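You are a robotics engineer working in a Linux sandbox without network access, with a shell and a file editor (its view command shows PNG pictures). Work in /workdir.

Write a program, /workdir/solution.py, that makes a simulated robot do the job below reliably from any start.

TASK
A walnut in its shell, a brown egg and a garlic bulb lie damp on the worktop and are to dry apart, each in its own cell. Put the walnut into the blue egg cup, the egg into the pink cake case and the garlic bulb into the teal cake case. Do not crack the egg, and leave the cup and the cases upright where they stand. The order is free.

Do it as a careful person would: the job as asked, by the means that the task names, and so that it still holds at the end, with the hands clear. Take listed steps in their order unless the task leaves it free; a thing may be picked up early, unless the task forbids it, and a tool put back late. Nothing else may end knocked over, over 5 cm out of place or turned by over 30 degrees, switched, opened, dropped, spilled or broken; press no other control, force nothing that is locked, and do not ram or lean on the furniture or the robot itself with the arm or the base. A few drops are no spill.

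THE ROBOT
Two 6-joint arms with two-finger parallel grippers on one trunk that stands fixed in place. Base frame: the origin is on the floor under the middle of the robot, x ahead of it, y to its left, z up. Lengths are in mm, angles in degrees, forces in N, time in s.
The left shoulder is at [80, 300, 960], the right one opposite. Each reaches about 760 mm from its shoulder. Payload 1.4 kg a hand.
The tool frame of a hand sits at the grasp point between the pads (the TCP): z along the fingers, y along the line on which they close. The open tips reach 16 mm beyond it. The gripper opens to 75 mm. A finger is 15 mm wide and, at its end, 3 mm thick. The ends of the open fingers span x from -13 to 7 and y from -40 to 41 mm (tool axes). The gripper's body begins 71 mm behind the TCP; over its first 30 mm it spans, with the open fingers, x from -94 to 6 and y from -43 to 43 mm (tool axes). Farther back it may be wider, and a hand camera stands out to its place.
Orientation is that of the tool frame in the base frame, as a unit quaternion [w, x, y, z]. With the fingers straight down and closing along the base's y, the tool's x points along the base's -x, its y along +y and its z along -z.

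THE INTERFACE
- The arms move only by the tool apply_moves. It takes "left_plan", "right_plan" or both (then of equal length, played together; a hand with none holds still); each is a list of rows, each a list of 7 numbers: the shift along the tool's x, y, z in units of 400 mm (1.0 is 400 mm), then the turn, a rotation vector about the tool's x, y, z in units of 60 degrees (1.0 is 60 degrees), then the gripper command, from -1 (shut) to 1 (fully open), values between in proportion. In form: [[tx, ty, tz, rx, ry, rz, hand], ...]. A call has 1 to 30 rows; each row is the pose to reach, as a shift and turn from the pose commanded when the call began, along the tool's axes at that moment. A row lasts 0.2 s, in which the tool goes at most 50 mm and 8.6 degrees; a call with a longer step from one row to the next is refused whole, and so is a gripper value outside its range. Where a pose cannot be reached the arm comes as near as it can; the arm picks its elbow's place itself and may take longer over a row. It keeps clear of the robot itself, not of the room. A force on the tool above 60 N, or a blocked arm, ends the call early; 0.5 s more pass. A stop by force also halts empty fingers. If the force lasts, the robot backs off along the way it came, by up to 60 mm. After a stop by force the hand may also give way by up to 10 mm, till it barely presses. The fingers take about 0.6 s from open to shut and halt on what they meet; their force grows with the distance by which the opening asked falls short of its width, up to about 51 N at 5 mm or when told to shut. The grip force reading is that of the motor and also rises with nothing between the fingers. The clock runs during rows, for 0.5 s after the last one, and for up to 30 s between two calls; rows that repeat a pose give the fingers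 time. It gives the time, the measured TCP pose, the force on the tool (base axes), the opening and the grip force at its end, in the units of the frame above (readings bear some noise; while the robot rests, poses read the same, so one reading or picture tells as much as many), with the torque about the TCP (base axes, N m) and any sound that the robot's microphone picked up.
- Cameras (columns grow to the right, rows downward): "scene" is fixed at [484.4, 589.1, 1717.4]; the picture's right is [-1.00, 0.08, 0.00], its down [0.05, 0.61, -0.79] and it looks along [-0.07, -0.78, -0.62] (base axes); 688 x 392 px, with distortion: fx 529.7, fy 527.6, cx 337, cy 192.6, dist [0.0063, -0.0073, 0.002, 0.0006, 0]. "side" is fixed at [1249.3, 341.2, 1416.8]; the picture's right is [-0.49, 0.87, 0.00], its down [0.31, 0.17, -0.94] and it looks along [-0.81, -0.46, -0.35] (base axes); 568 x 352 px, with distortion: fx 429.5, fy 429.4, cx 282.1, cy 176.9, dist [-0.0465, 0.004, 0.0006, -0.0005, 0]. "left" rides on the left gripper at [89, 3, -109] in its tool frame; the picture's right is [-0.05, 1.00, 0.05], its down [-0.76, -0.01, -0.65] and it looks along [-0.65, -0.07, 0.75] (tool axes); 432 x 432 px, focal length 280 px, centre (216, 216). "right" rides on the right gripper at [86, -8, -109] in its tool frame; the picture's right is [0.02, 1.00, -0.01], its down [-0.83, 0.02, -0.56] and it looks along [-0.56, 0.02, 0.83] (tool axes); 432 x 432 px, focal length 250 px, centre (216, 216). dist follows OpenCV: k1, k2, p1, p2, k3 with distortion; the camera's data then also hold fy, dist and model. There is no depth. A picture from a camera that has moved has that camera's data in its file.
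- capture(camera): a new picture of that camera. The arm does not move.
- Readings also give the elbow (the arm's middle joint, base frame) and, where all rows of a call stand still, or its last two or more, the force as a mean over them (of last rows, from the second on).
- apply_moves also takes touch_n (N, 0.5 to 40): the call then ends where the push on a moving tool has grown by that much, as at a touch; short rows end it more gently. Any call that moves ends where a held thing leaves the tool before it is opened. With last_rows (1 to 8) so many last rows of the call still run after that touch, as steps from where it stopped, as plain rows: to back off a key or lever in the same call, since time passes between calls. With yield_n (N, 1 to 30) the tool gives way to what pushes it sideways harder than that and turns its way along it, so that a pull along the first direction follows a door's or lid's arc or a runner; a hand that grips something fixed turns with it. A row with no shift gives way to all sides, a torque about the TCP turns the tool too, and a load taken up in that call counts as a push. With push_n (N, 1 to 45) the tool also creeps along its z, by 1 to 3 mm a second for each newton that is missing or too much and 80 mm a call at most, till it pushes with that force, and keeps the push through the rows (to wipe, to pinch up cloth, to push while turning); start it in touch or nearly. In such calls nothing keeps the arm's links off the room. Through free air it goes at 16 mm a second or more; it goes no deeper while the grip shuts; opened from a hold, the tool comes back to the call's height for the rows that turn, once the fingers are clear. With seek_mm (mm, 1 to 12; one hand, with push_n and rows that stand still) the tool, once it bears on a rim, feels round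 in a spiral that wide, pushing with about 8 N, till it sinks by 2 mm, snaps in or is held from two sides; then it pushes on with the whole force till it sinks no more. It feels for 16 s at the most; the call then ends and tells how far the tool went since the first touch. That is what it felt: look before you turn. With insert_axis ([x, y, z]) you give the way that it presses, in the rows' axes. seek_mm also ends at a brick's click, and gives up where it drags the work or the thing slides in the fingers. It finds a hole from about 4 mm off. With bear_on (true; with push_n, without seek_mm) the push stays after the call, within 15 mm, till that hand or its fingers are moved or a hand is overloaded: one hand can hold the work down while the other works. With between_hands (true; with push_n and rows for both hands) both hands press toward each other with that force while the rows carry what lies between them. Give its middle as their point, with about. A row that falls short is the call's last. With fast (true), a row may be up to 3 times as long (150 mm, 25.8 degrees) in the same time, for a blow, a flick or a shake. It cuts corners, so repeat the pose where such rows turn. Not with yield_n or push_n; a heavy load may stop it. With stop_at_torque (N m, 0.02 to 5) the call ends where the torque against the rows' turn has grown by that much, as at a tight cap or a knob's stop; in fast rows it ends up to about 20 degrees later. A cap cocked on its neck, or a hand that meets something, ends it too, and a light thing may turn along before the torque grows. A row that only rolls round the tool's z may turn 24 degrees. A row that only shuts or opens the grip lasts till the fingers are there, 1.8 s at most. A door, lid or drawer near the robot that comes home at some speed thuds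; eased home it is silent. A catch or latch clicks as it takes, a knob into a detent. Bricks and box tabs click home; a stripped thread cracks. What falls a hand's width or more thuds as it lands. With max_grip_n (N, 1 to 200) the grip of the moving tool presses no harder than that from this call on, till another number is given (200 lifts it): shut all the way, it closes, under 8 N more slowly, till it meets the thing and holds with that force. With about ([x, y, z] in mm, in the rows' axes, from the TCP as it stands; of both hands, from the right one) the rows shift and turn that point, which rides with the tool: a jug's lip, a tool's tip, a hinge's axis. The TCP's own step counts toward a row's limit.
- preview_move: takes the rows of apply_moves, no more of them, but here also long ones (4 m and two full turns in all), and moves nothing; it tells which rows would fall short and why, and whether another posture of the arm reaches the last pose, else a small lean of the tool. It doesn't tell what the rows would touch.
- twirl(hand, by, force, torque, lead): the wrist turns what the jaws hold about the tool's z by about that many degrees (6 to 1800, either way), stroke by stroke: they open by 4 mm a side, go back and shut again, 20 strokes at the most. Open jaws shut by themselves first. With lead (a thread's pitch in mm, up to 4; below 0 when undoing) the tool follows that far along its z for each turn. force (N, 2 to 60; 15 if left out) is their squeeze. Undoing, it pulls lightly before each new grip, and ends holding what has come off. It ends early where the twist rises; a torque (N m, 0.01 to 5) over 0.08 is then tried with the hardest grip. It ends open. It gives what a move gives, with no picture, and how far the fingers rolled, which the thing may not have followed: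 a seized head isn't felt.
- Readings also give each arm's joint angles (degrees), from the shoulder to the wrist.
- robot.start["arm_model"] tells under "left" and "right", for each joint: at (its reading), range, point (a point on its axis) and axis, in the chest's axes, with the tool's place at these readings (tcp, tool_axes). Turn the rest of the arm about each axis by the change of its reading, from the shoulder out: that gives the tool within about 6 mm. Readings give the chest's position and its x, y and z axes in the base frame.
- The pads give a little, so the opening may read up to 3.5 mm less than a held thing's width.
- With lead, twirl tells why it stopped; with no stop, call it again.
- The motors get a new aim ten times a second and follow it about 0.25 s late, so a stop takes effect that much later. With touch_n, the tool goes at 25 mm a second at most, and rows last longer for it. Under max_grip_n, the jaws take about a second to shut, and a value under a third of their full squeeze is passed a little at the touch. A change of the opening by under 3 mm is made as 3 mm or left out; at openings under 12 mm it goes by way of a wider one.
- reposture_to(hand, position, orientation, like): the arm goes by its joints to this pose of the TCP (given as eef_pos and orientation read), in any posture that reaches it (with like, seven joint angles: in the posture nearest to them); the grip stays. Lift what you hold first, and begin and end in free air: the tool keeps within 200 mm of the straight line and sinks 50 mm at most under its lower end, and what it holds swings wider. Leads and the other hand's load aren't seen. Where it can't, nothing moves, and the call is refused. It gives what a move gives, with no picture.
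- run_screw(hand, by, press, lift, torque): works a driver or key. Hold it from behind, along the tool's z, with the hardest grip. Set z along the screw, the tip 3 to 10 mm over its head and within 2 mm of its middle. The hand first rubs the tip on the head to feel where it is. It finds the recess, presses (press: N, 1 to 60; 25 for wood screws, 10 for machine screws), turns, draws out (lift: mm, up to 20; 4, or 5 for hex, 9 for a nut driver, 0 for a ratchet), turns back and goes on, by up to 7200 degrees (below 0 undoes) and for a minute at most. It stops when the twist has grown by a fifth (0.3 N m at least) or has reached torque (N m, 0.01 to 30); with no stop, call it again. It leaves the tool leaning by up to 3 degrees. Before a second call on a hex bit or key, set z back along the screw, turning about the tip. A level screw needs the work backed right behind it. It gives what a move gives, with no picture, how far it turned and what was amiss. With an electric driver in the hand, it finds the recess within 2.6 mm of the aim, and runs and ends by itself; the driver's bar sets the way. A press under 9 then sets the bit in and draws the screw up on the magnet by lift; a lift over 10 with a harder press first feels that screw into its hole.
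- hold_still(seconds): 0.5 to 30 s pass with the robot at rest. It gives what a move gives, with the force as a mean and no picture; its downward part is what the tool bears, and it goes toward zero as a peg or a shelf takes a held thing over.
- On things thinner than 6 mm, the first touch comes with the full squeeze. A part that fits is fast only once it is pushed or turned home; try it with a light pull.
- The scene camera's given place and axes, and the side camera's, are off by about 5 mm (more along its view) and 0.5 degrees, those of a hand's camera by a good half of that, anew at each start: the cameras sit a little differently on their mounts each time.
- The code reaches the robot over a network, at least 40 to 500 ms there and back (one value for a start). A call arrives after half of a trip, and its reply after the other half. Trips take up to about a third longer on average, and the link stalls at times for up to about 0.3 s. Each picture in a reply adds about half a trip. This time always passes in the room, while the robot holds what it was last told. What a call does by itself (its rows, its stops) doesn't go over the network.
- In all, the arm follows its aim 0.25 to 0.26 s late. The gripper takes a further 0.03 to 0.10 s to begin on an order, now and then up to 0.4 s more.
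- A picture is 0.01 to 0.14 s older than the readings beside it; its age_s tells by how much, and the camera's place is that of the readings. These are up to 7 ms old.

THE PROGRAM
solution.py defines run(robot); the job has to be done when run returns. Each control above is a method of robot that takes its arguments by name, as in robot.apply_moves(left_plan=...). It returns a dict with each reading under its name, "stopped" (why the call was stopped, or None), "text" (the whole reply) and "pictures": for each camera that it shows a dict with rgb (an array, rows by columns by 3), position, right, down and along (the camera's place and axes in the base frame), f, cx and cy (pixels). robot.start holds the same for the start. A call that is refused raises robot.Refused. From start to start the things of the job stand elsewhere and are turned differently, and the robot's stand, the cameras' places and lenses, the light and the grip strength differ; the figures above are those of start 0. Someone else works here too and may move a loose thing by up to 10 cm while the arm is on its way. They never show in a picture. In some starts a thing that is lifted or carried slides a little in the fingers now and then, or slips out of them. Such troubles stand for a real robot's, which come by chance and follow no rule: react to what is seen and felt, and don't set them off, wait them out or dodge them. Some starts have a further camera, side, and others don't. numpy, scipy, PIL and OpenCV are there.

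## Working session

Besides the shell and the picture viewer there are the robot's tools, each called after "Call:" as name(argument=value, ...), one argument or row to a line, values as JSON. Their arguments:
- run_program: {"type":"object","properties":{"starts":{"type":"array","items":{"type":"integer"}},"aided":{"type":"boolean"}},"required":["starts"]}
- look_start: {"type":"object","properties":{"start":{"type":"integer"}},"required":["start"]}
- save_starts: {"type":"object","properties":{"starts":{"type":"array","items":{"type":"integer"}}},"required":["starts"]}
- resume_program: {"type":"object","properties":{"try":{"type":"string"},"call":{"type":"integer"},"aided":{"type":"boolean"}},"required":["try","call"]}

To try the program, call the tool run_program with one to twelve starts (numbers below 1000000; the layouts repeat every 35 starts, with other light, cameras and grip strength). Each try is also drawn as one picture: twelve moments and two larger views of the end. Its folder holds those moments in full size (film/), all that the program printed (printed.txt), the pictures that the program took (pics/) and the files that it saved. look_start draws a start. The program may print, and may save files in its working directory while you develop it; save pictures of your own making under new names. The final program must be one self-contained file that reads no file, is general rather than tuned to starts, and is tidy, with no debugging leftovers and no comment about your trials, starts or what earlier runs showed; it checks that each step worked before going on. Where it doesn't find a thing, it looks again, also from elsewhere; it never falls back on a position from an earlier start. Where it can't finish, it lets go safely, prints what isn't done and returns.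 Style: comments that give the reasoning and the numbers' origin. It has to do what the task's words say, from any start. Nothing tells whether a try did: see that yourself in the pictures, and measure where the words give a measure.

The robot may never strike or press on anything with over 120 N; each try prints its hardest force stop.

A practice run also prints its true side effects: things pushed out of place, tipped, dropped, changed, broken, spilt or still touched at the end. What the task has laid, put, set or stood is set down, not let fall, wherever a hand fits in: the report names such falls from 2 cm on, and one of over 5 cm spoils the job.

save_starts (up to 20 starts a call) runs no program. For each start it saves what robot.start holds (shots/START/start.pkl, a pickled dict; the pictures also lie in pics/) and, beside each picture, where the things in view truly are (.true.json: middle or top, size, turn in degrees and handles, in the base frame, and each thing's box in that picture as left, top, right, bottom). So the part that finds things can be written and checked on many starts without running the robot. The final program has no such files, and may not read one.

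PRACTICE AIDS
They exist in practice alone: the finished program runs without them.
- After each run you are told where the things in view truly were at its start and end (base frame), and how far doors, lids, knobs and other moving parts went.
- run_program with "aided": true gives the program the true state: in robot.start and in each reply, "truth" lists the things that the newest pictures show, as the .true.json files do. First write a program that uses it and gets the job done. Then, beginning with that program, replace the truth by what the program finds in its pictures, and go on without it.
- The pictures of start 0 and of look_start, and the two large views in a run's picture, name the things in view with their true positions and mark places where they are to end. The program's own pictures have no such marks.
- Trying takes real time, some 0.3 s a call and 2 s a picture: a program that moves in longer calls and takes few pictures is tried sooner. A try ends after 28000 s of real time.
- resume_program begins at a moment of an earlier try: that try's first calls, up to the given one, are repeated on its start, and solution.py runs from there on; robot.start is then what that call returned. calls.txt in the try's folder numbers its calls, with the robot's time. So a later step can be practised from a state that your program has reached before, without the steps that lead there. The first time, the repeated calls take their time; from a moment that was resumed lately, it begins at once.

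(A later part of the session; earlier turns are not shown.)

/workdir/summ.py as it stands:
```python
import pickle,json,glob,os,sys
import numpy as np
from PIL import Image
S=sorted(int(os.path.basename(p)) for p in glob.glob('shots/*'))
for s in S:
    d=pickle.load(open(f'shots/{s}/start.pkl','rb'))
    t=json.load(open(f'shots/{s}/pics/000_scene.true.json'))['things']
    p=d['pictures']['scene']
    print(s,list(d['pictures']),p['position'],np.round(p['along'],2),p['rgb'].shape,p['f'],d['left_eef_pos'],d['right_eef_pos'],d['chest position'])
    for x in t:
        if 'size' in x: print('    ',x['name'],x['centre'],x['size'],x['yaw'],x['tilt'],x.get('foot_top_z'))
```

```bash
cd /workdir; python3 summ.py | tail -n +187 | grep -v kettle | cut -c1-170; cat > mont.py <<'E'
import pickle,sys,cv2,numpy as np
def mont(ims,cols,out):
    h=max(i.shape[0] for i in ims);w=max(i.shape[1] for i in ims)
    rows=(len(ims)+cols-1)//cols
    M=np.zeros((rows*h,cols*w,3),np.uint8)
    for k,i in enumerate(ims):
        M[k//cols*h:k//cols*h+i.shape[0],k%cols*w:k%cols*w+i.shape[1]]=i
    cv2.imwrite(out,M[...,::-1])
if __name__=='__main__':
    cam=sys.argv[1]
    ims=[]
    for s in range(int(sys.argv[2]),int(sys.argv[3])):
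        im=pickle.load(open(f'shots/{s}/start.pkl','rb'))['pictures'][cam]['rgb'].copy()
        cv2.putText(im,str(s),(5,25),0,0.9,(255,0,0),2); ims.append(im)
    mont(ims,3,sys.argv[4])
E
mkdir -p v; python3 mont.py scene 0 12 v/a.png; python3 mont.py scene 12 24 v/b.png; python3 mont.py scene 24 36 v/c.png
```

```text
25 ['scene', 'right', 'left', 'side'] [1009.9 -666.5 1505.6] [-0.57  0.59 -0.57] (392, 688, 3) 409.2 [397.2, 299.9, 884.4] [307.6, -300.0, 884.4] [0.0, 0.2, 960.1]
     walnut [616.0, -40.0, 914.0] [33.0, 27.0, 27.0] -26.0 0 [900.0, 928.0]
     egg cup [568.0, 94.0, 923.0] [45.0, 45.0, 46.0] 172.0 0 [900.0, 946.0]
     egg [596.0, -117.0, 921.0] [56.0, 43.0, 41.0] -141.0 0 [900.0, 942.0]
     silicone cake case [504.0, -71.0, 916.0] [65.0, 65.0, 31.0] 39.0 0 [900.0, 931.0]
     garlic [553.0, -371.0, 920.0] [44.0, 41.0, 40.0] 23.0 0 [900.0, 940.0]
     silicone cake case [777.0, -270.0, 916.0] [65.0, 65.0, 31.0] 0.0 0 [900.0, 931.0]
26 ['scene', 'right', 'left', 'side'] [ 180.2  723.1 1840.1] [ 0.43 -0.43 -0.79] (392, 688, 3) 540.3 [305.7, 300.6, 885.2] [307.6, -297.3, 884.7] [-0.0, -0.1, 960.1]
     walnut [627.0, 576.0, 921.0] [34.0, 28.0, 28.0] -43.0 0 [907.0, 935.0]
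     egg cup [492.0, 492.0, 931.0] [47.0, 47.0, 47.0] -56.0 0 [907.0, 954.0]
     egg [695.0, 423.0, 927.0] [54.0, 41.0, 40.0] 78.0 0 [907.0, 947.0]
     silicone cake case [570.0, 401.0, 922.0] [63.0, 63.0, 30.0] 116.0 0 [907.0, 937.0]
     garlic [568.0, 204.0, 926.0] [42.0, 40.0, 38.0] -20.0 0 [907.0, 945.0]
     silicone cake case [821.0, 293.0, 922.0] [63.0, 63.0, 30.0] -81.0 0 [907.0, 937.0]
27 ['scene', 'right', 'left', 'side'] [-715.7  347.2 1699.1] [ 0.84  0.01 -0.55] (392, 688, 3) 524.4 [396.8, 300.6, 886.2] [398.3, -300.6, 885.0] [-0.1, 0.0, 960.0]
     walnut [201.0, 859.0, 925.0] [33.0, 28.0, 28.0] 174.0 0 [911.0, 939.0]
     egg cup [61.0, 673.0, 935.0] [46.0, 46.0, 47.0] -62.0 0 [911.0, 958.0]
     egg [313.0, 806.0, 932.0] [55.0, 42.0, 40.0] -101.0 0 [911.0, 952.0]
     silicone cake case [289.0, 620.0, 926.0] [64.0, 64.0, 30.0] 68.0 0 [911.0, 941.0]
     garlic [414.0, 582.0, 931.0] [43.0, 41.0, 39.0] 173.0 0 [911.0, 950.0]
     silicone cake case [388.0, 744.0, 926.0] [64.0, 64.0, 30.0] -81.0 0 [911.0, 941.0]
28 ['scene', 'right', 'left', 'side'] [  833.9 -1058.7  1604.7] [-0.44  0.64 -0.63] (392, 688, 3) 423.0 [308.5, 302.3, 1032.7] [236.3, -464.3, 1034.2] [0.1, -0.1, 960.0]
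     walnut [539.0, -314.0, 928.0] [33.0, 28.0, 28.0] 151.0 0 [914.0, 941.0]
     egg cup [428.0, -290.0, 937.0] [46.0, 46.0, 46.0] 82.0 0 [914.0, 960.0]
     egg [605.0, -455.0, 934.0] [53.0, 41.0, 40.0] 153.0 0 [914.0, 954.0]
     silicone cake case [452.0, -510.0, 929.0] [63.0, 63.0, 30.0] 123.0 0 [914.0, 943.0]
     garlic [442.0, -663.0, 933.0] [42.0, 40.0, 38.0] 13.0 0 [914.0, 952.0]
     silicone cake case [487.0, -758.0, 929.0] [63.0, 63.0, 30.0] -107.0 0 [914.0, 943.0]
29 ['scene', 'right', 'left', 'side'] [ 233.7  501.8 1723.7] [ 0.24 -0.7  -0.68] (392, 688, 3) 529.7 [307.1, 297.8, 884.8] [307.4, -299.9, 883.8] [-0.1, -0.1, 959.9]
     walnut [603.0, -84.0, 918.0] [32.0, 27.0, 27.0] 9.0 0 [904.0, 931.0]
     egg cup [444.0, -4.0, 927.0] [45.0, 45.0, 45.0] 68.0 0 [904.0, 950.0]
     egg [716.0, -109.0, 925.0] [55.0, 42.0, 41.0] -52.0 0 [904.0, 945.0]
     silicone cake case [451.0, -174.0, 920.0] [65.0, 65.0, 31.0] -90.0 0 [904.0, 935.0]
     garlic [515.0, -261.0, 924.0] [43.0, 41.0, 39.0] -107.0 0 [904.0, 944.0]
     silicone cake case [658.0, -252.0, 920.0] [65.0, 65.0, 31.0] -44.0 0 [904.0, 935.0]
30 ['scene', 'right', 'left', 'side'] [ 922.2 -641.9 1702. ] [-0.43  0.46 -0.78] (392, 688, 3) 392.9 [497.6, 300.9, 865.4] [299.1, -246.6, 885.0] [0.0, -0.0, 960.1]
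     walnut [567.0, -113.0, 918.0] [32.0, 27.0, 27.0] 66.0 0 [904.0, 931.0]
     egg cup [501.0, -146.0, 927.0] [45.0, 45.0, 45.0] 3.0 0 [904.0, 949.0]
     egg [701.0, -184.0, 924.0] [53.0, 41.0, 40.0] 96.0 0 [904.0, 944.0]
     silicone cake case [411.0, -254.0, 919.0] [63.0, 63.0, 30.0] -168.0 0 [904.0, 934.0]
     garlic [496.0, -409.0, 923.0] [42.0, 40.0, 38.0] -92.0 0 [904.0, 942.0]
     silicone cake case [741.0, -415.0, 919.0] [63.0, 63.0, 30.0] 141.0 0 [904.0, 934.0]
     plug [874.0, 189.0, 920.0] [68.0, 68.0, 27.0] -103.0 1 [906.0, 934.0]
     washing-up liquid [913.0, 396.0, 1005.0] [78.0, 43.0, 202.0] -77.0 0 [904.0, 1106.0]
31 ['scene', 'right', 'left', 'side'] [  43.1 -388.8 1849. ] [ 0.5   0.32 -0.81] (392, 688, 3) 524.4 [306.4, 298.7, 885.5] [307.3, -300.0, 884.7] [0.1, -0.1, 959.9]
     walnut [768.0, -69.0, 932.0] [34.0, 29.0, 29.0] 34.0 0 [918.0, 947.0]
     egg cup [465.0, 86.0, 942.0] [48.0, 48.0, 48.0] -171.0 0 [918.0, 966.0]
     egg [586.0, -250.0, 938.0] [54.0, 41.0, 40.0] -122.0 0 [918.0, 958.0]
     silicone cake case [456.0, -205.0, 933.0] [63.0, 63.0, 30.0] -63.0 0 [918.0, 948.0]
     garlic [485.0, -404.0, 937.0] [42.0, 40.0, 38.0] -117.0 0 [918.0, 956.0]
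     silicone cake case [601.0, -443.0, 933.0] [63.0, 63.0, 30.0] 140.0 0 [918.0, 948.0]
32 ['scene', 'right', 'left', 'side'] [ 802.2  455.2 1718.5] [-0.4  -0.66 -0.64] (392, 688, 3) 545.7 [304.3, 300.1, 889.4] [304.3, -300.0, 883.7] [0.1, 0.0, 959.9]
     walnut [446.0, -163.0, 919.0] [33.0, 28.0, 28.0] -176.0 0 [906.0, 933.0]
     egg cup [587.0, -53.0, 929.0] [46.0, 46.0, 46.0] -41.0 0 [906.0, 952.0]
     egg [616.0, -296.0, 926.0] [54.0, 41.0, 40.0] -154.0 0 [906.0, 945.0]
     silicone cake case [573.0, -173.0, 921.0] [63.0, 63.0, 30.0] 119.0 0 [906.0, 935.0]
     garlic [464.0, -425.0, 925.0] [42.0, 40.0, 38.0] -102.0 0 [906.0, 944.0]
     silicone cake case [490.0, -515.0, 921.0] [63.0, 63.0, 30.0] -66.0 0 [906.0, 935.0]
33 ['scene', 'right', 'left', 'side'] [ 789.8 -356.  1801.4] [-0.39  0.32 -0.87] (392, 688, 3) 376.3 [236.3, 463.2, 1034.4] [307.2, -297.3, 884.4] [-0.0, -0.0, 960.0]
     walnut [546.0, -25.0, 932.0] [33.0, 27.0, 27.0] 91.0 0 [918.0, 945.0]
     egg cup [486.0, 45.0, 941.0] [45.0, 45.0, 46.0] 85.0 0 [918.0, 964.0]
     egg [563.0, -184.0, 938.0] [54.0, 41.0, 40.0] -65.0 0 [918.0, 958.0]
     silicone cake case [433.0, -95.0, 933.0] [64.0, 64.0, 30.0] -171.0 0 [918.0, 948.0]
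     garlic [513.0, -292.0, 937.0] [42.0, 40.0, 39.0] -142.0 0 [918.0, 957.0]
     silicone cake case [709.0, -197.0, 933.0] [64.0, 64.0, 30.0] -175.0 0 [918.0, 948.0]
34 ['scene', 'right', 'left', 'side'] [-647.5  533.5 1827. ] [ 0.74 -0.08 -0.67] (392, 688, 3) 529.7 [393.5, 298.2, 891.7] [394.5, -298.2, 884.1] [0.1, 0.0, 960.0]
     walnut [155.0, 903.0, 929.0] [35.0, 29.0, 29.0] -50.0 0 [915.0, 944.0]
     egg cup [30.0, 679.0, 939.0] [48.0, 48.0, 48.0] -68.0 0 [915.0, 963.0]
     egg [364.0, 922.0, 934.0] [53.0, 41.0, 39.0] 139.0 0 [915.0, 954.0]
     silicone cake case [244.0, 633.0, 929.0] [63.0, 63.0, 29.0] -18.0 0 [915.0, 944.0]
     garlic [440.0, 689.0, 934.0] [42.0, 40.0, 38.0] -151.0 0 [915.0, 953.0]
     silicone cake case [331.0, 737.0, 929.0] [63.0, 63.0, 29.0] 172.0 0 [915.0, 944.0]
35 ['scene', 'right', 'left', 'side'] [1183.7  282.8 1594.4] [-0.74 -0.41 -0.54] (392, 688, 3) 519.2 [305.6, 300.4, 884.8] [306.3, -299.9, 884.0] [0.1, -0.1, 960.0]
     walnut [640.0, -82.0, 928.0] [34.0, 28.0, 28.0] -165.0 0 [914.0, 942.0]
     egg cup [481.0, -35.0, 938.0] [47.0, 47.0, 47.0] -4.0 0 [914.0, 961.0]
     egg [601.0, -220.0, 935.0] [55.0, 42.0, 41.0] 159.0 0 [914.0, 955.0]
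     silicone cake case [506.0, -311.0, 930.0] [65.0, 65.0, 31.0] 67.0 0 [914.0, 945.0]
     garlic [570.0, -513.0, 934.0] [43.0, 41.0, 39.0] 40.0 0 [914.0, 954.0]
     silicone cake case [669.0, -409.0, 930.0] [65.0, 65.0, 31.0] -39.0 0 [914.0, 945.0]
36 ['scene', 'right', 'left', 'side'] [ 483.4  683.7 1586.1] [-0.04 -0.89 -0.46] (392, 688, 3) 535.0 [305.5, 301.9, 885.1] [306.7, -299.9, 884.5] [-0.1, -0.1, 960.1]
     walnut [569.0, -223.0, 928.0] [33.0, 27.0, 27.0] 37.0 0 [914.0, 942.0]
     egg cup [523.0, -120.0, 937.0] [45.0, 45.0, 46.0] 52.0 0 [914.0, 960.0]
     egg [699.0, -250.0, 934.0] [53.0, 41.0, 39.0] -54.0 0 [914.0, 954.0]
     silicone cake case [447.0, -221.0, 929.0] [62.0, 62.0, 29.0] -178.0 0 [914.0, 944.0]
     garlic [529.0, -350.0, 933.0] [42.0, 40.0, 38.0] 134.0 0 [914.0, 952.0]
     silicone cake case [545.0, -525.0, 929.0] [62.0, 62.0, 29.0] 161.0 0 [914.0, 944.0]
37 ['scene', 'right', 'left', 'side'] [ 764.5 -538.7 1760.6] [-0.32  0.46 -0.82] (392, 688, 3) 372.8 [498.8, 301.7, 891.3] [300.4, -245.6, 884.3] [-0.0, -0.0, 959.9]
     walnut [630.0, -57.0, 923.0] [32.0, 27.0, 27.0] 133.0 0 [909.0, 936.0]
     egg cup [562.0, 90.0, 932.0] [45.0, 45.0, 45.0] -149.0 0 [909.0, 955.0]
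     egg [597.0, -162.0, 930.0] [55.0, 42.0, 41.0] -159.0 0 [909.0, 950.0]
     silicone cake case [411.0, -131.0, 925.0] [64.0, 64.0, 30.0] 107.0 0 [909.0, 940.0]
     garlic [542.0, -346.0, 929.0] [43.0, 41.0, 39.0] -128.0 0 [909.0, 948.0]
     silicone cake case [670.0, -327.0, 925.0] [64.0, 64.0, 30.0] 157.0 0 [909.0, 940.0]
     plug [883.0, 333.0, 926.0] [68.0, 68.0, 27.0] -59.0 1 [912.0, 940.0]
38 ['scene', 'right', 'left', 'side'] [ 142.2 -440.2 1741.4] [ 0.41  0.41 -0.82] (392, 688, 3) 405.9 [396.6, 301.9, 884.9] [305.6, -300.6, 884.2] [-0.0, 0.1, 959.9]
     walnut [663.0, -84.0, 933.0] [33.0, 28.0, 27.0] 22.0 0 [919.0, 947.0]
     egg cup [571.0, 69.0, 942.0] [46.0, 46.0, 46.0] -84.0 0 [919.0, 965.0]
     egg [738.0, -74.0, 940.0] [56.0, 43.0, 42.0] 165.0 0 [919.0, 961.0]
     silicone cake case [589.0, -139.0, 935.0] [66.0, 66.0, 31.0] -88.0 0 [919.0, 950.0]
     garlic [570.0, -283.0, 939.0] [44.0, 42.0, 40.0] 102.0 0 [919.0, 959.0]
     silicone cake case [764.0, -196.0, 935.0] [66.0, 66.0, 31.0] 178.0 0 [919.0, 950.0]
39 ['scene', 'right', 'left', 'side'] [ 940.7 -535.2 1650.8] [-0.44  0.57 -0.69] (392, 688, 3) 422.3 [305.5, 302.7, 885.4] [307.2, -300.4, 884.7] [-0.0, -0.0, 960.0]
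     walnut [707.0, 113.0, 933.0] [34.0, 29.0, 28.0] 135.0 0 [919.0, 947.0]
     egg cup [536.0, 103.0, 943.0] [47.0, 47.0, 48.0] -88.0 0 [919.0, 967.0]
     egg [621.0, -58.0, 940.0] [56.0, 43.0, 42.0] -8.0 0 [919.0, 961.0]
     silicone cake case [538.0, -90.0, 934.0] [66.0, 66.0, 31.0] 7.0 0 [919.0, 950.0]
     garlic [604.0, -220.0, 939.0] [44.0, 42.0, 40.0] 94.0 0 [919.0, 959.0]
     silicone cake case [748.0, -182.0, 934.0] [66.0, 66.0, 31.0] -153.0 0 [919.0, 950.0]
```

View /workdir/v/a.png

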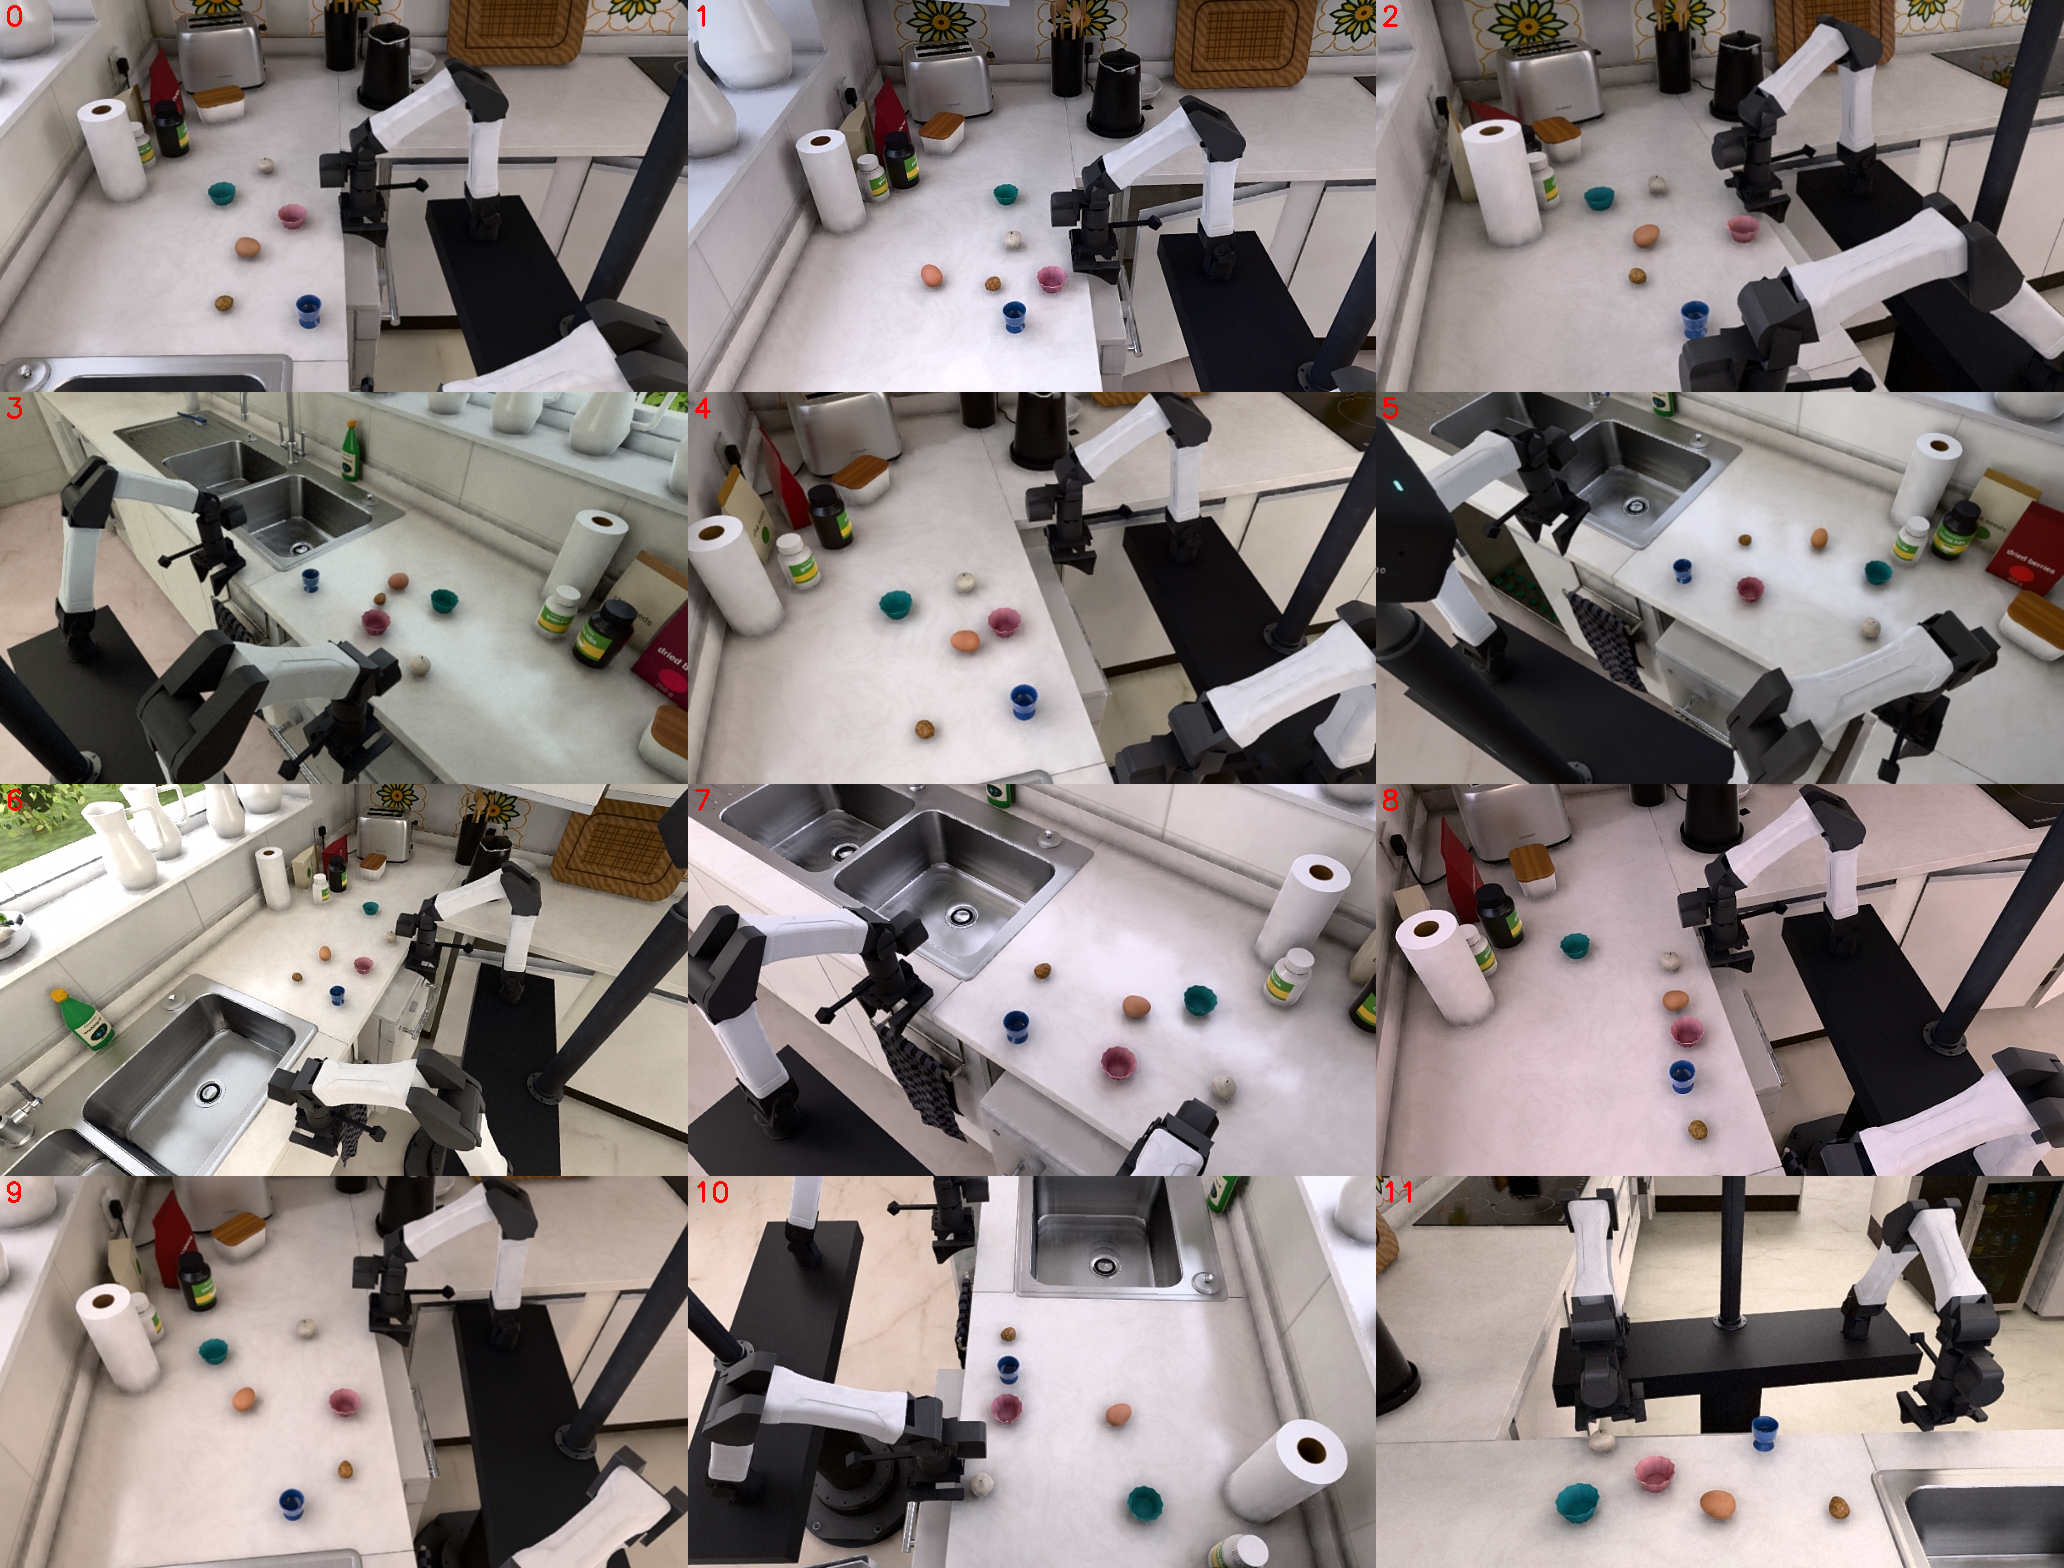

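View /workdir/v/b.png

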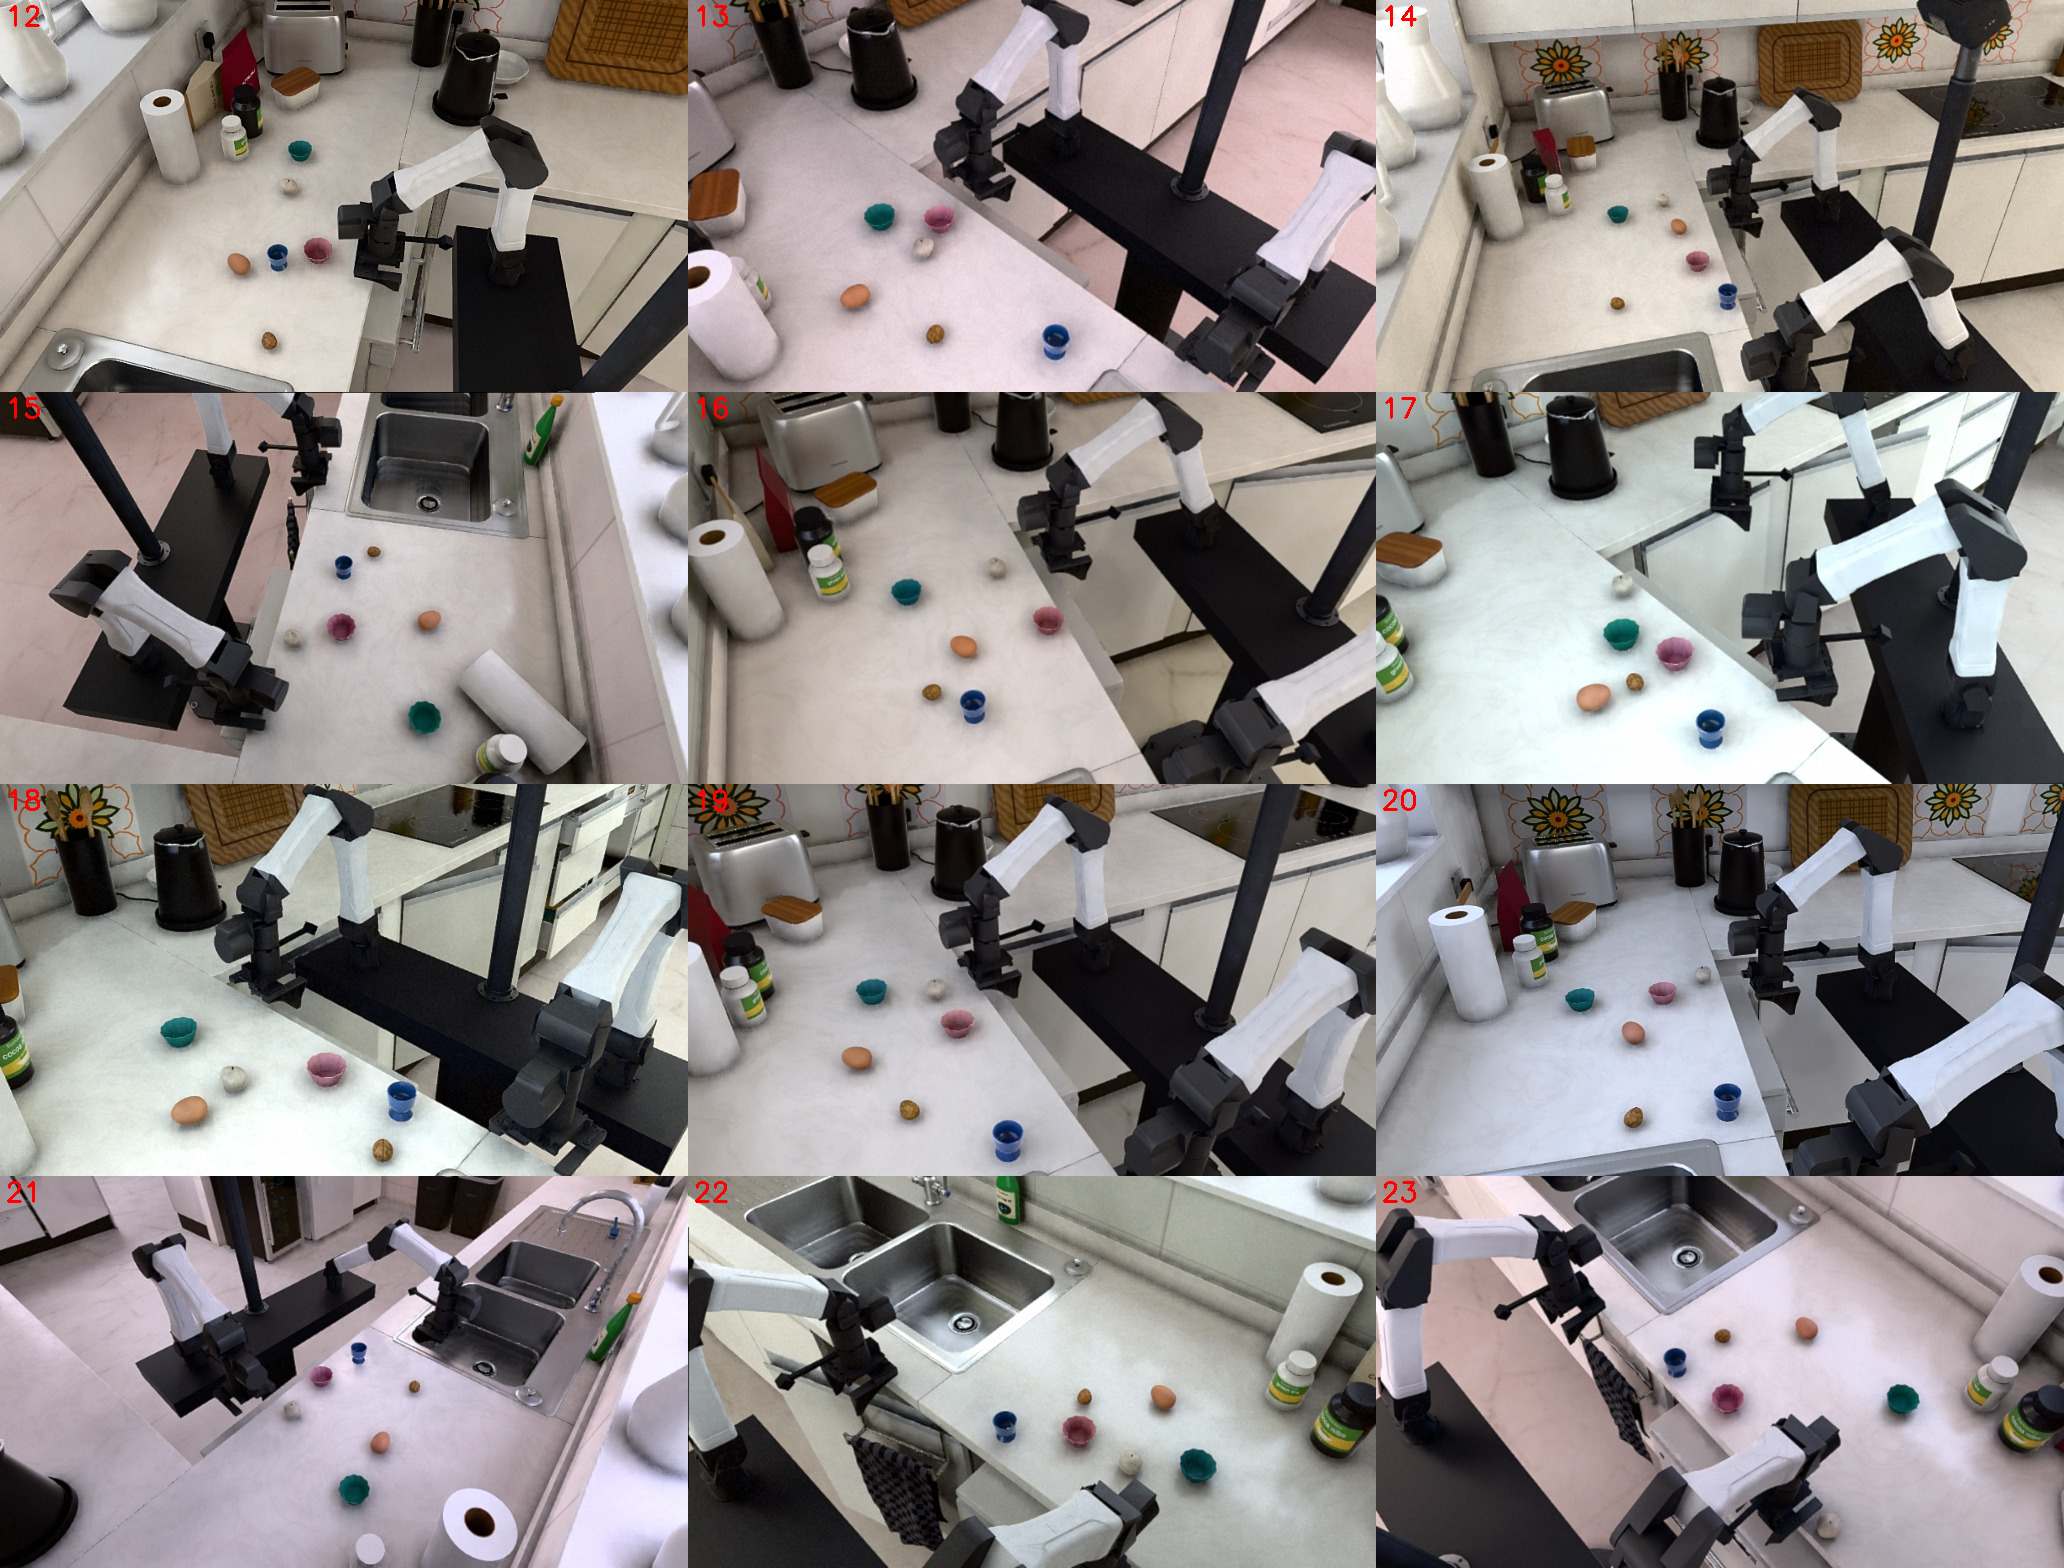

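View /workdir/v/c.png

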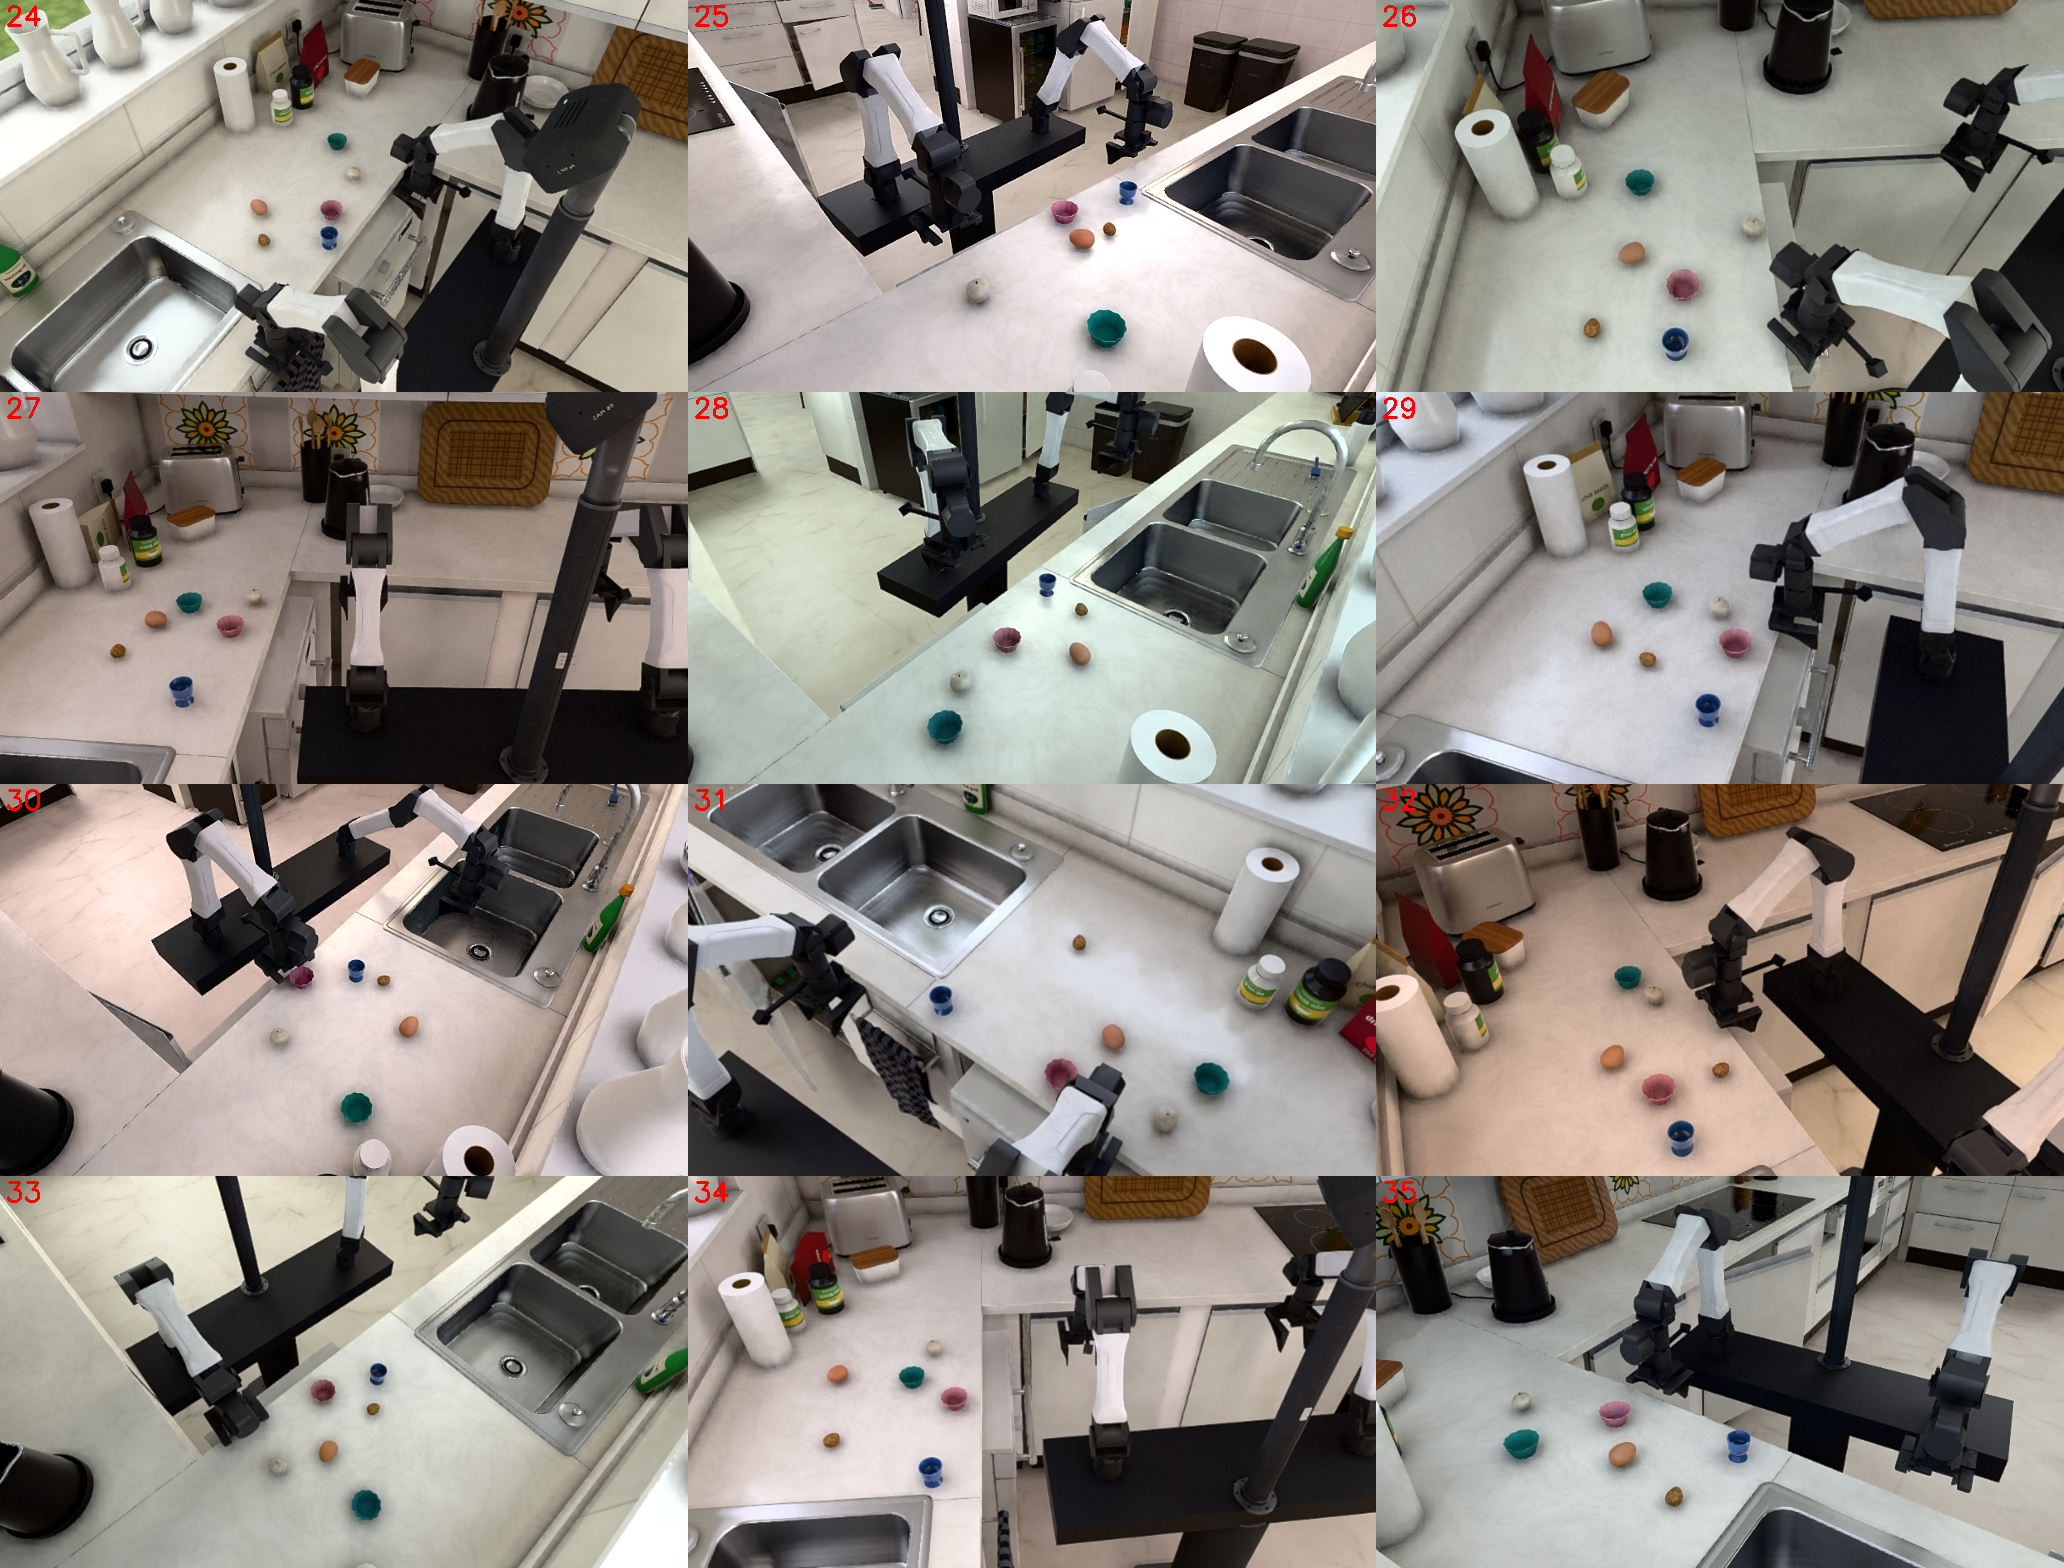

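```bash
cd /workdir; cat > reach.py <<'E'
import pickle,json,numpy as np
from scipy.spatial.transform import Rotation as Rot
for s in range(35):
    d=pickle.load(open(f'shots/{s}/start.pkl','rb'))
    t=json.load(open(f'shots/{s}/pics/000_scene.true.json'))['things'][:6]
    o=f'{s:2d} '
    for k in range(3):
        rr=[[np.hypot(x['centre'][0]-60,x['centre'][1]-y) for x in t[2*k:2*k+2]] for y in (300,-300)]
        b=int(np.argmin([max(r) for r in rr]))
        o+=f"{'LR'[b]} {rr[b][0]:.0f}>{rr[b][1]:.0f} | "
    for h in('left','right'):
        q=d[h+'_orientation'];R=Rot.from_quat(q[1:]+q[:1]).as_matrix();p=d['pictures'][h]
        o+=f" {np.round(R.T@(p['position']-d[h+'_eef_pos']))} {np.round(R.T@p['along'],2)} {p['f']:.0f}"
    print(o)
E
python3 reach.py; python3 -c "
import pickle,cv2,numpy as np
from mont import mont
L=lambda s,c:pickle.load(open(f'shots/{s}/start.pkl','rb'))['pictures'][c]['rgb']
up=lambda i:cv2.resize(i,None,fx=4,fy=4,interpolation=cv2.INTER_CUBIC)
mont([up(L(29,'scene')[120:280,360:520]),up(L(17,'scene')[170:330,355:515]),up(L(22,'scene')[90:250,70:230])],3,'v/a.png')
"
```

```text
 0 R 620>497 | R 547>446 | R 553>619 |  [  89.    3. -110.] [-0.65 -0.07  0.75] 280 [  86.   -8. -109.] [-0.56  0.02  0.83] 250
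 1 R 515>497 | R 641>395 | R 472>535 |  [  88.    3. -110.] [-0.67 -0.02  0.74] 280 [  84.  -14. -110.] [-0.58  0.1   0.81] 298
 2 R 620>636 | R 554>390 | R 484>611 |  [  81.    5. -108.] [-0.65 -0.07  0.76] 301 [  80.   -8. -108.] [-0.62  0.07  0.78] 260
 3 R 641>630 | R 715>553 | R 510>712 |  [  80.   13. -109.] [-0.65 -0.1   0.76] 249 [  80.  -11. -106.] [-0.66  0.05  0.75] 253
 4 L 673>515 | R 611>522 | R 550>698 |  [  85.    4. -109.] [-0.55 -0.02  0.84] 283 [  80.   -2. -106.] [-0.57  0.1   0.82] 294
 5 R 619>523 | R 653>459 | R 459>604 |  [  85.    6. -109.] [-0.55 -0.07  0.83] 245 [  81.   -5. -110.] [-0.62  0.03  0.78] 299
 6 R 687>555 | R 621>480 | R 437>601 |  [  79.    7. -109.] [-0.67 -0.04  0.74] 303 [  81.  -10. -109.] [-0.67  0.11  0.74] 248
 7 L 554>449 | R 598>466 | R 511>655 |  [  81.    4. -111.] [-0.56 -0.1   0.82] 297 [  77.  -12. -107.] [-0.66  0.11  0.75] 293
 8 L 488>542 | R 455>480 | R 425>631 |  [  78.   14. -111.] [-0.55 -0.12  0.82] 264 [  87.   -4. -109.] [-0.66  0.09  0.75] 241
 9 L 434>495 | R 654>469 | R 490>701 |  [  81.   10. -109.] [-0.64 -0.02  0.77] 257 [  82.   -7. -107.] [-0.64  0.09  0.76] 240
10 R 599>554 | R 738>524 | R 465>757 |  [  80.   10. -110.] [-0.64  0.    0.77] 266 [  83.   -9. -107.] [-0.66  0.11  0.74] 262
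11 L 617>518 | R 558>463 | R 366>502 |  [  81.   10. -109.] [-0.62 -0.08  0.78] 250 [  87.  -11. -112.] [-0.61  0.06  0.79] 296
12 R 553>511 | R 598>425 | R 545>594 |  [  81.   13. -112.] [-0.64 -0.04  0.77] 259 [  77.  -12. -106.] [-0.66  0.11  0.74] 292
13 R 631>595 | R 653>420 | R 494>511 |  [  79.   11. -109.] [-0.66 -0.08  0.75] 298 [  84.  -10. -106.] [-0.67  0.1   0.73] 279
14 R 715>521 | R 470>480 | R 511>638 |  [  78.    8. -108.] [-0.54 -0.02  0.84] 256 [  81.   -6. -107.] [-0.65  0.05  0.76] 304
15 L 552>533 | R 660>459 | R 351>641 |  [  82.    2. -109.] [-0.66 -0.09  0.75] 285 [  78.  -11. -109.] [-0.64  0.05  0.77] 247
16 R 778>746 | R 679>508 | R 526>729 |  [  83.   10. -112.] [-0.65 -0.06  0.76] 245 [  77.   -3. -109.] [-0.6   0.04  0.8 ] 249
17 L 566>446 | L 629>508 | L 676>615 |  [  87.    2. -109.] [-0.64 -0.05  0.76] 286 [  79.  -13. -111.] [-0.59  0.12  0.79] 242
18 L 483>420 | R 627>473 | R 536>500 |  [  86.    7. -108.] [-0.65 -0.06  0.75] 266 [  83.   -4. -112.] [-0.66  0.01  0.75] 248
19 R 644>631 | R 635>440 | R 419>543 |  [  84.    3. -111.] [-0.54 -0.12  0.83] 269 [  78.  -12. -111.] [-0.61  0.02  0.79] 294
20 L 704>554 | R 619>531 | R 434>710 |  [  82.    3. -111.] [-0.61 -0.12  0.78] 274 [  80.  -12. -106.] [-0.6   0.06  0.8 ] 294
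21 L 632>473 | R 642>414 | R 408>664 |  [  81.    5. -107.] [-0.64 -0.09  0.76] 260 [  79.  -14. -109.] [-0.64  0.06  0.77] 298
22 R 614>495 | R 678>522 | R 506>574 |  [  85.    3. -110.] [-0.59 -0.06  0.8 ] 244 [  85.  -11. -112.] [-0.54  0.11  0.83] 258
23 L 631>521 | R 736>505 | R 427>708 |  [  81.    7. -107.] [-0.65 -0.02  0.76] 302 [  84.  -11. -109.] [-0.6   0.11  0.79] 299
24 L 562>488 | L 671>587 | R 481>604 |  [  78.    4. -108.] [-0.61 -0.09  0.79] 240 [  83.   -7. -110.] [-0.62  0.07  0.78] 287
25 R 614>643 | R 566>500 | R 498>718 |  [  84.    2. -111.] [-0.61 -0.05  0.79] 280 [  79.  -13. -109.] [-0.64  0.04  0.77] 275
26 L 631>473 | L 647>520 | L 517>761 |  [  88.   13. -113.] [-0.64 -0.03  0.76] 252 [  78.   -4. -107.] [-0.61  0.08  0.79] 296
27 L 577>373 | L 566>393 | L 453>552 |  [  89.    3. -112.] [-0.67 -0.1   0.74] 252 [  84.   -7. -112.] [-0.66  0.08  0.75] 295
28 R 479>368 | R 567>445 | R 527>626 |  [  84.    8. -111.] [-0.63 -0.06  0.77] 260 [  80.   -7. -107.] [-0.66  0.08  0.75] 244
29 R 584>485 | R 683>411 | R 457>600 |  [  86.   11. -109.] [-0.63 -0.11  0.77] 241 [  76.   -5. -107.] [-0.66  0.02  0.75] 302
30 R 540>467 | R 651>354 | R 449>691 |  [  85.   13. -110.] [-0.55 -0.11  0.83] 245 [  79.  -14. -107.] [-0.64  0.09  0.76] 264
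31 R 745>559 | R 528>407 | R 438>560 |  [  85.   10. -109.] [-0.61 -0.01  0.79] 264 [  79.   -2. -110.] [-0.66  0.1   0.75] 295
32 R 410>582 | R 556>528 | R 423>481 |  [  78.    6. -108.] [-0.58 -0.12  0.81] 269 [  81.   -9. -111.] [-0.63  0.1   0.77] 245
33 R 558>548 | R 516>426 | R 453>657 |  [  79.    5. -108.] [-0.61 -0.1   0.79] 246 [  81.   -3. -106.] [-0.6   0.1   0.79] 300
34 L 610>380 | L 692>380 | L 544>514 |  [  88.   12. -112.] [-0.59 -0.06  0.8 ] 282 [  75.  -11. -106.] [-0.6   0.03  0.8 ] 286
```

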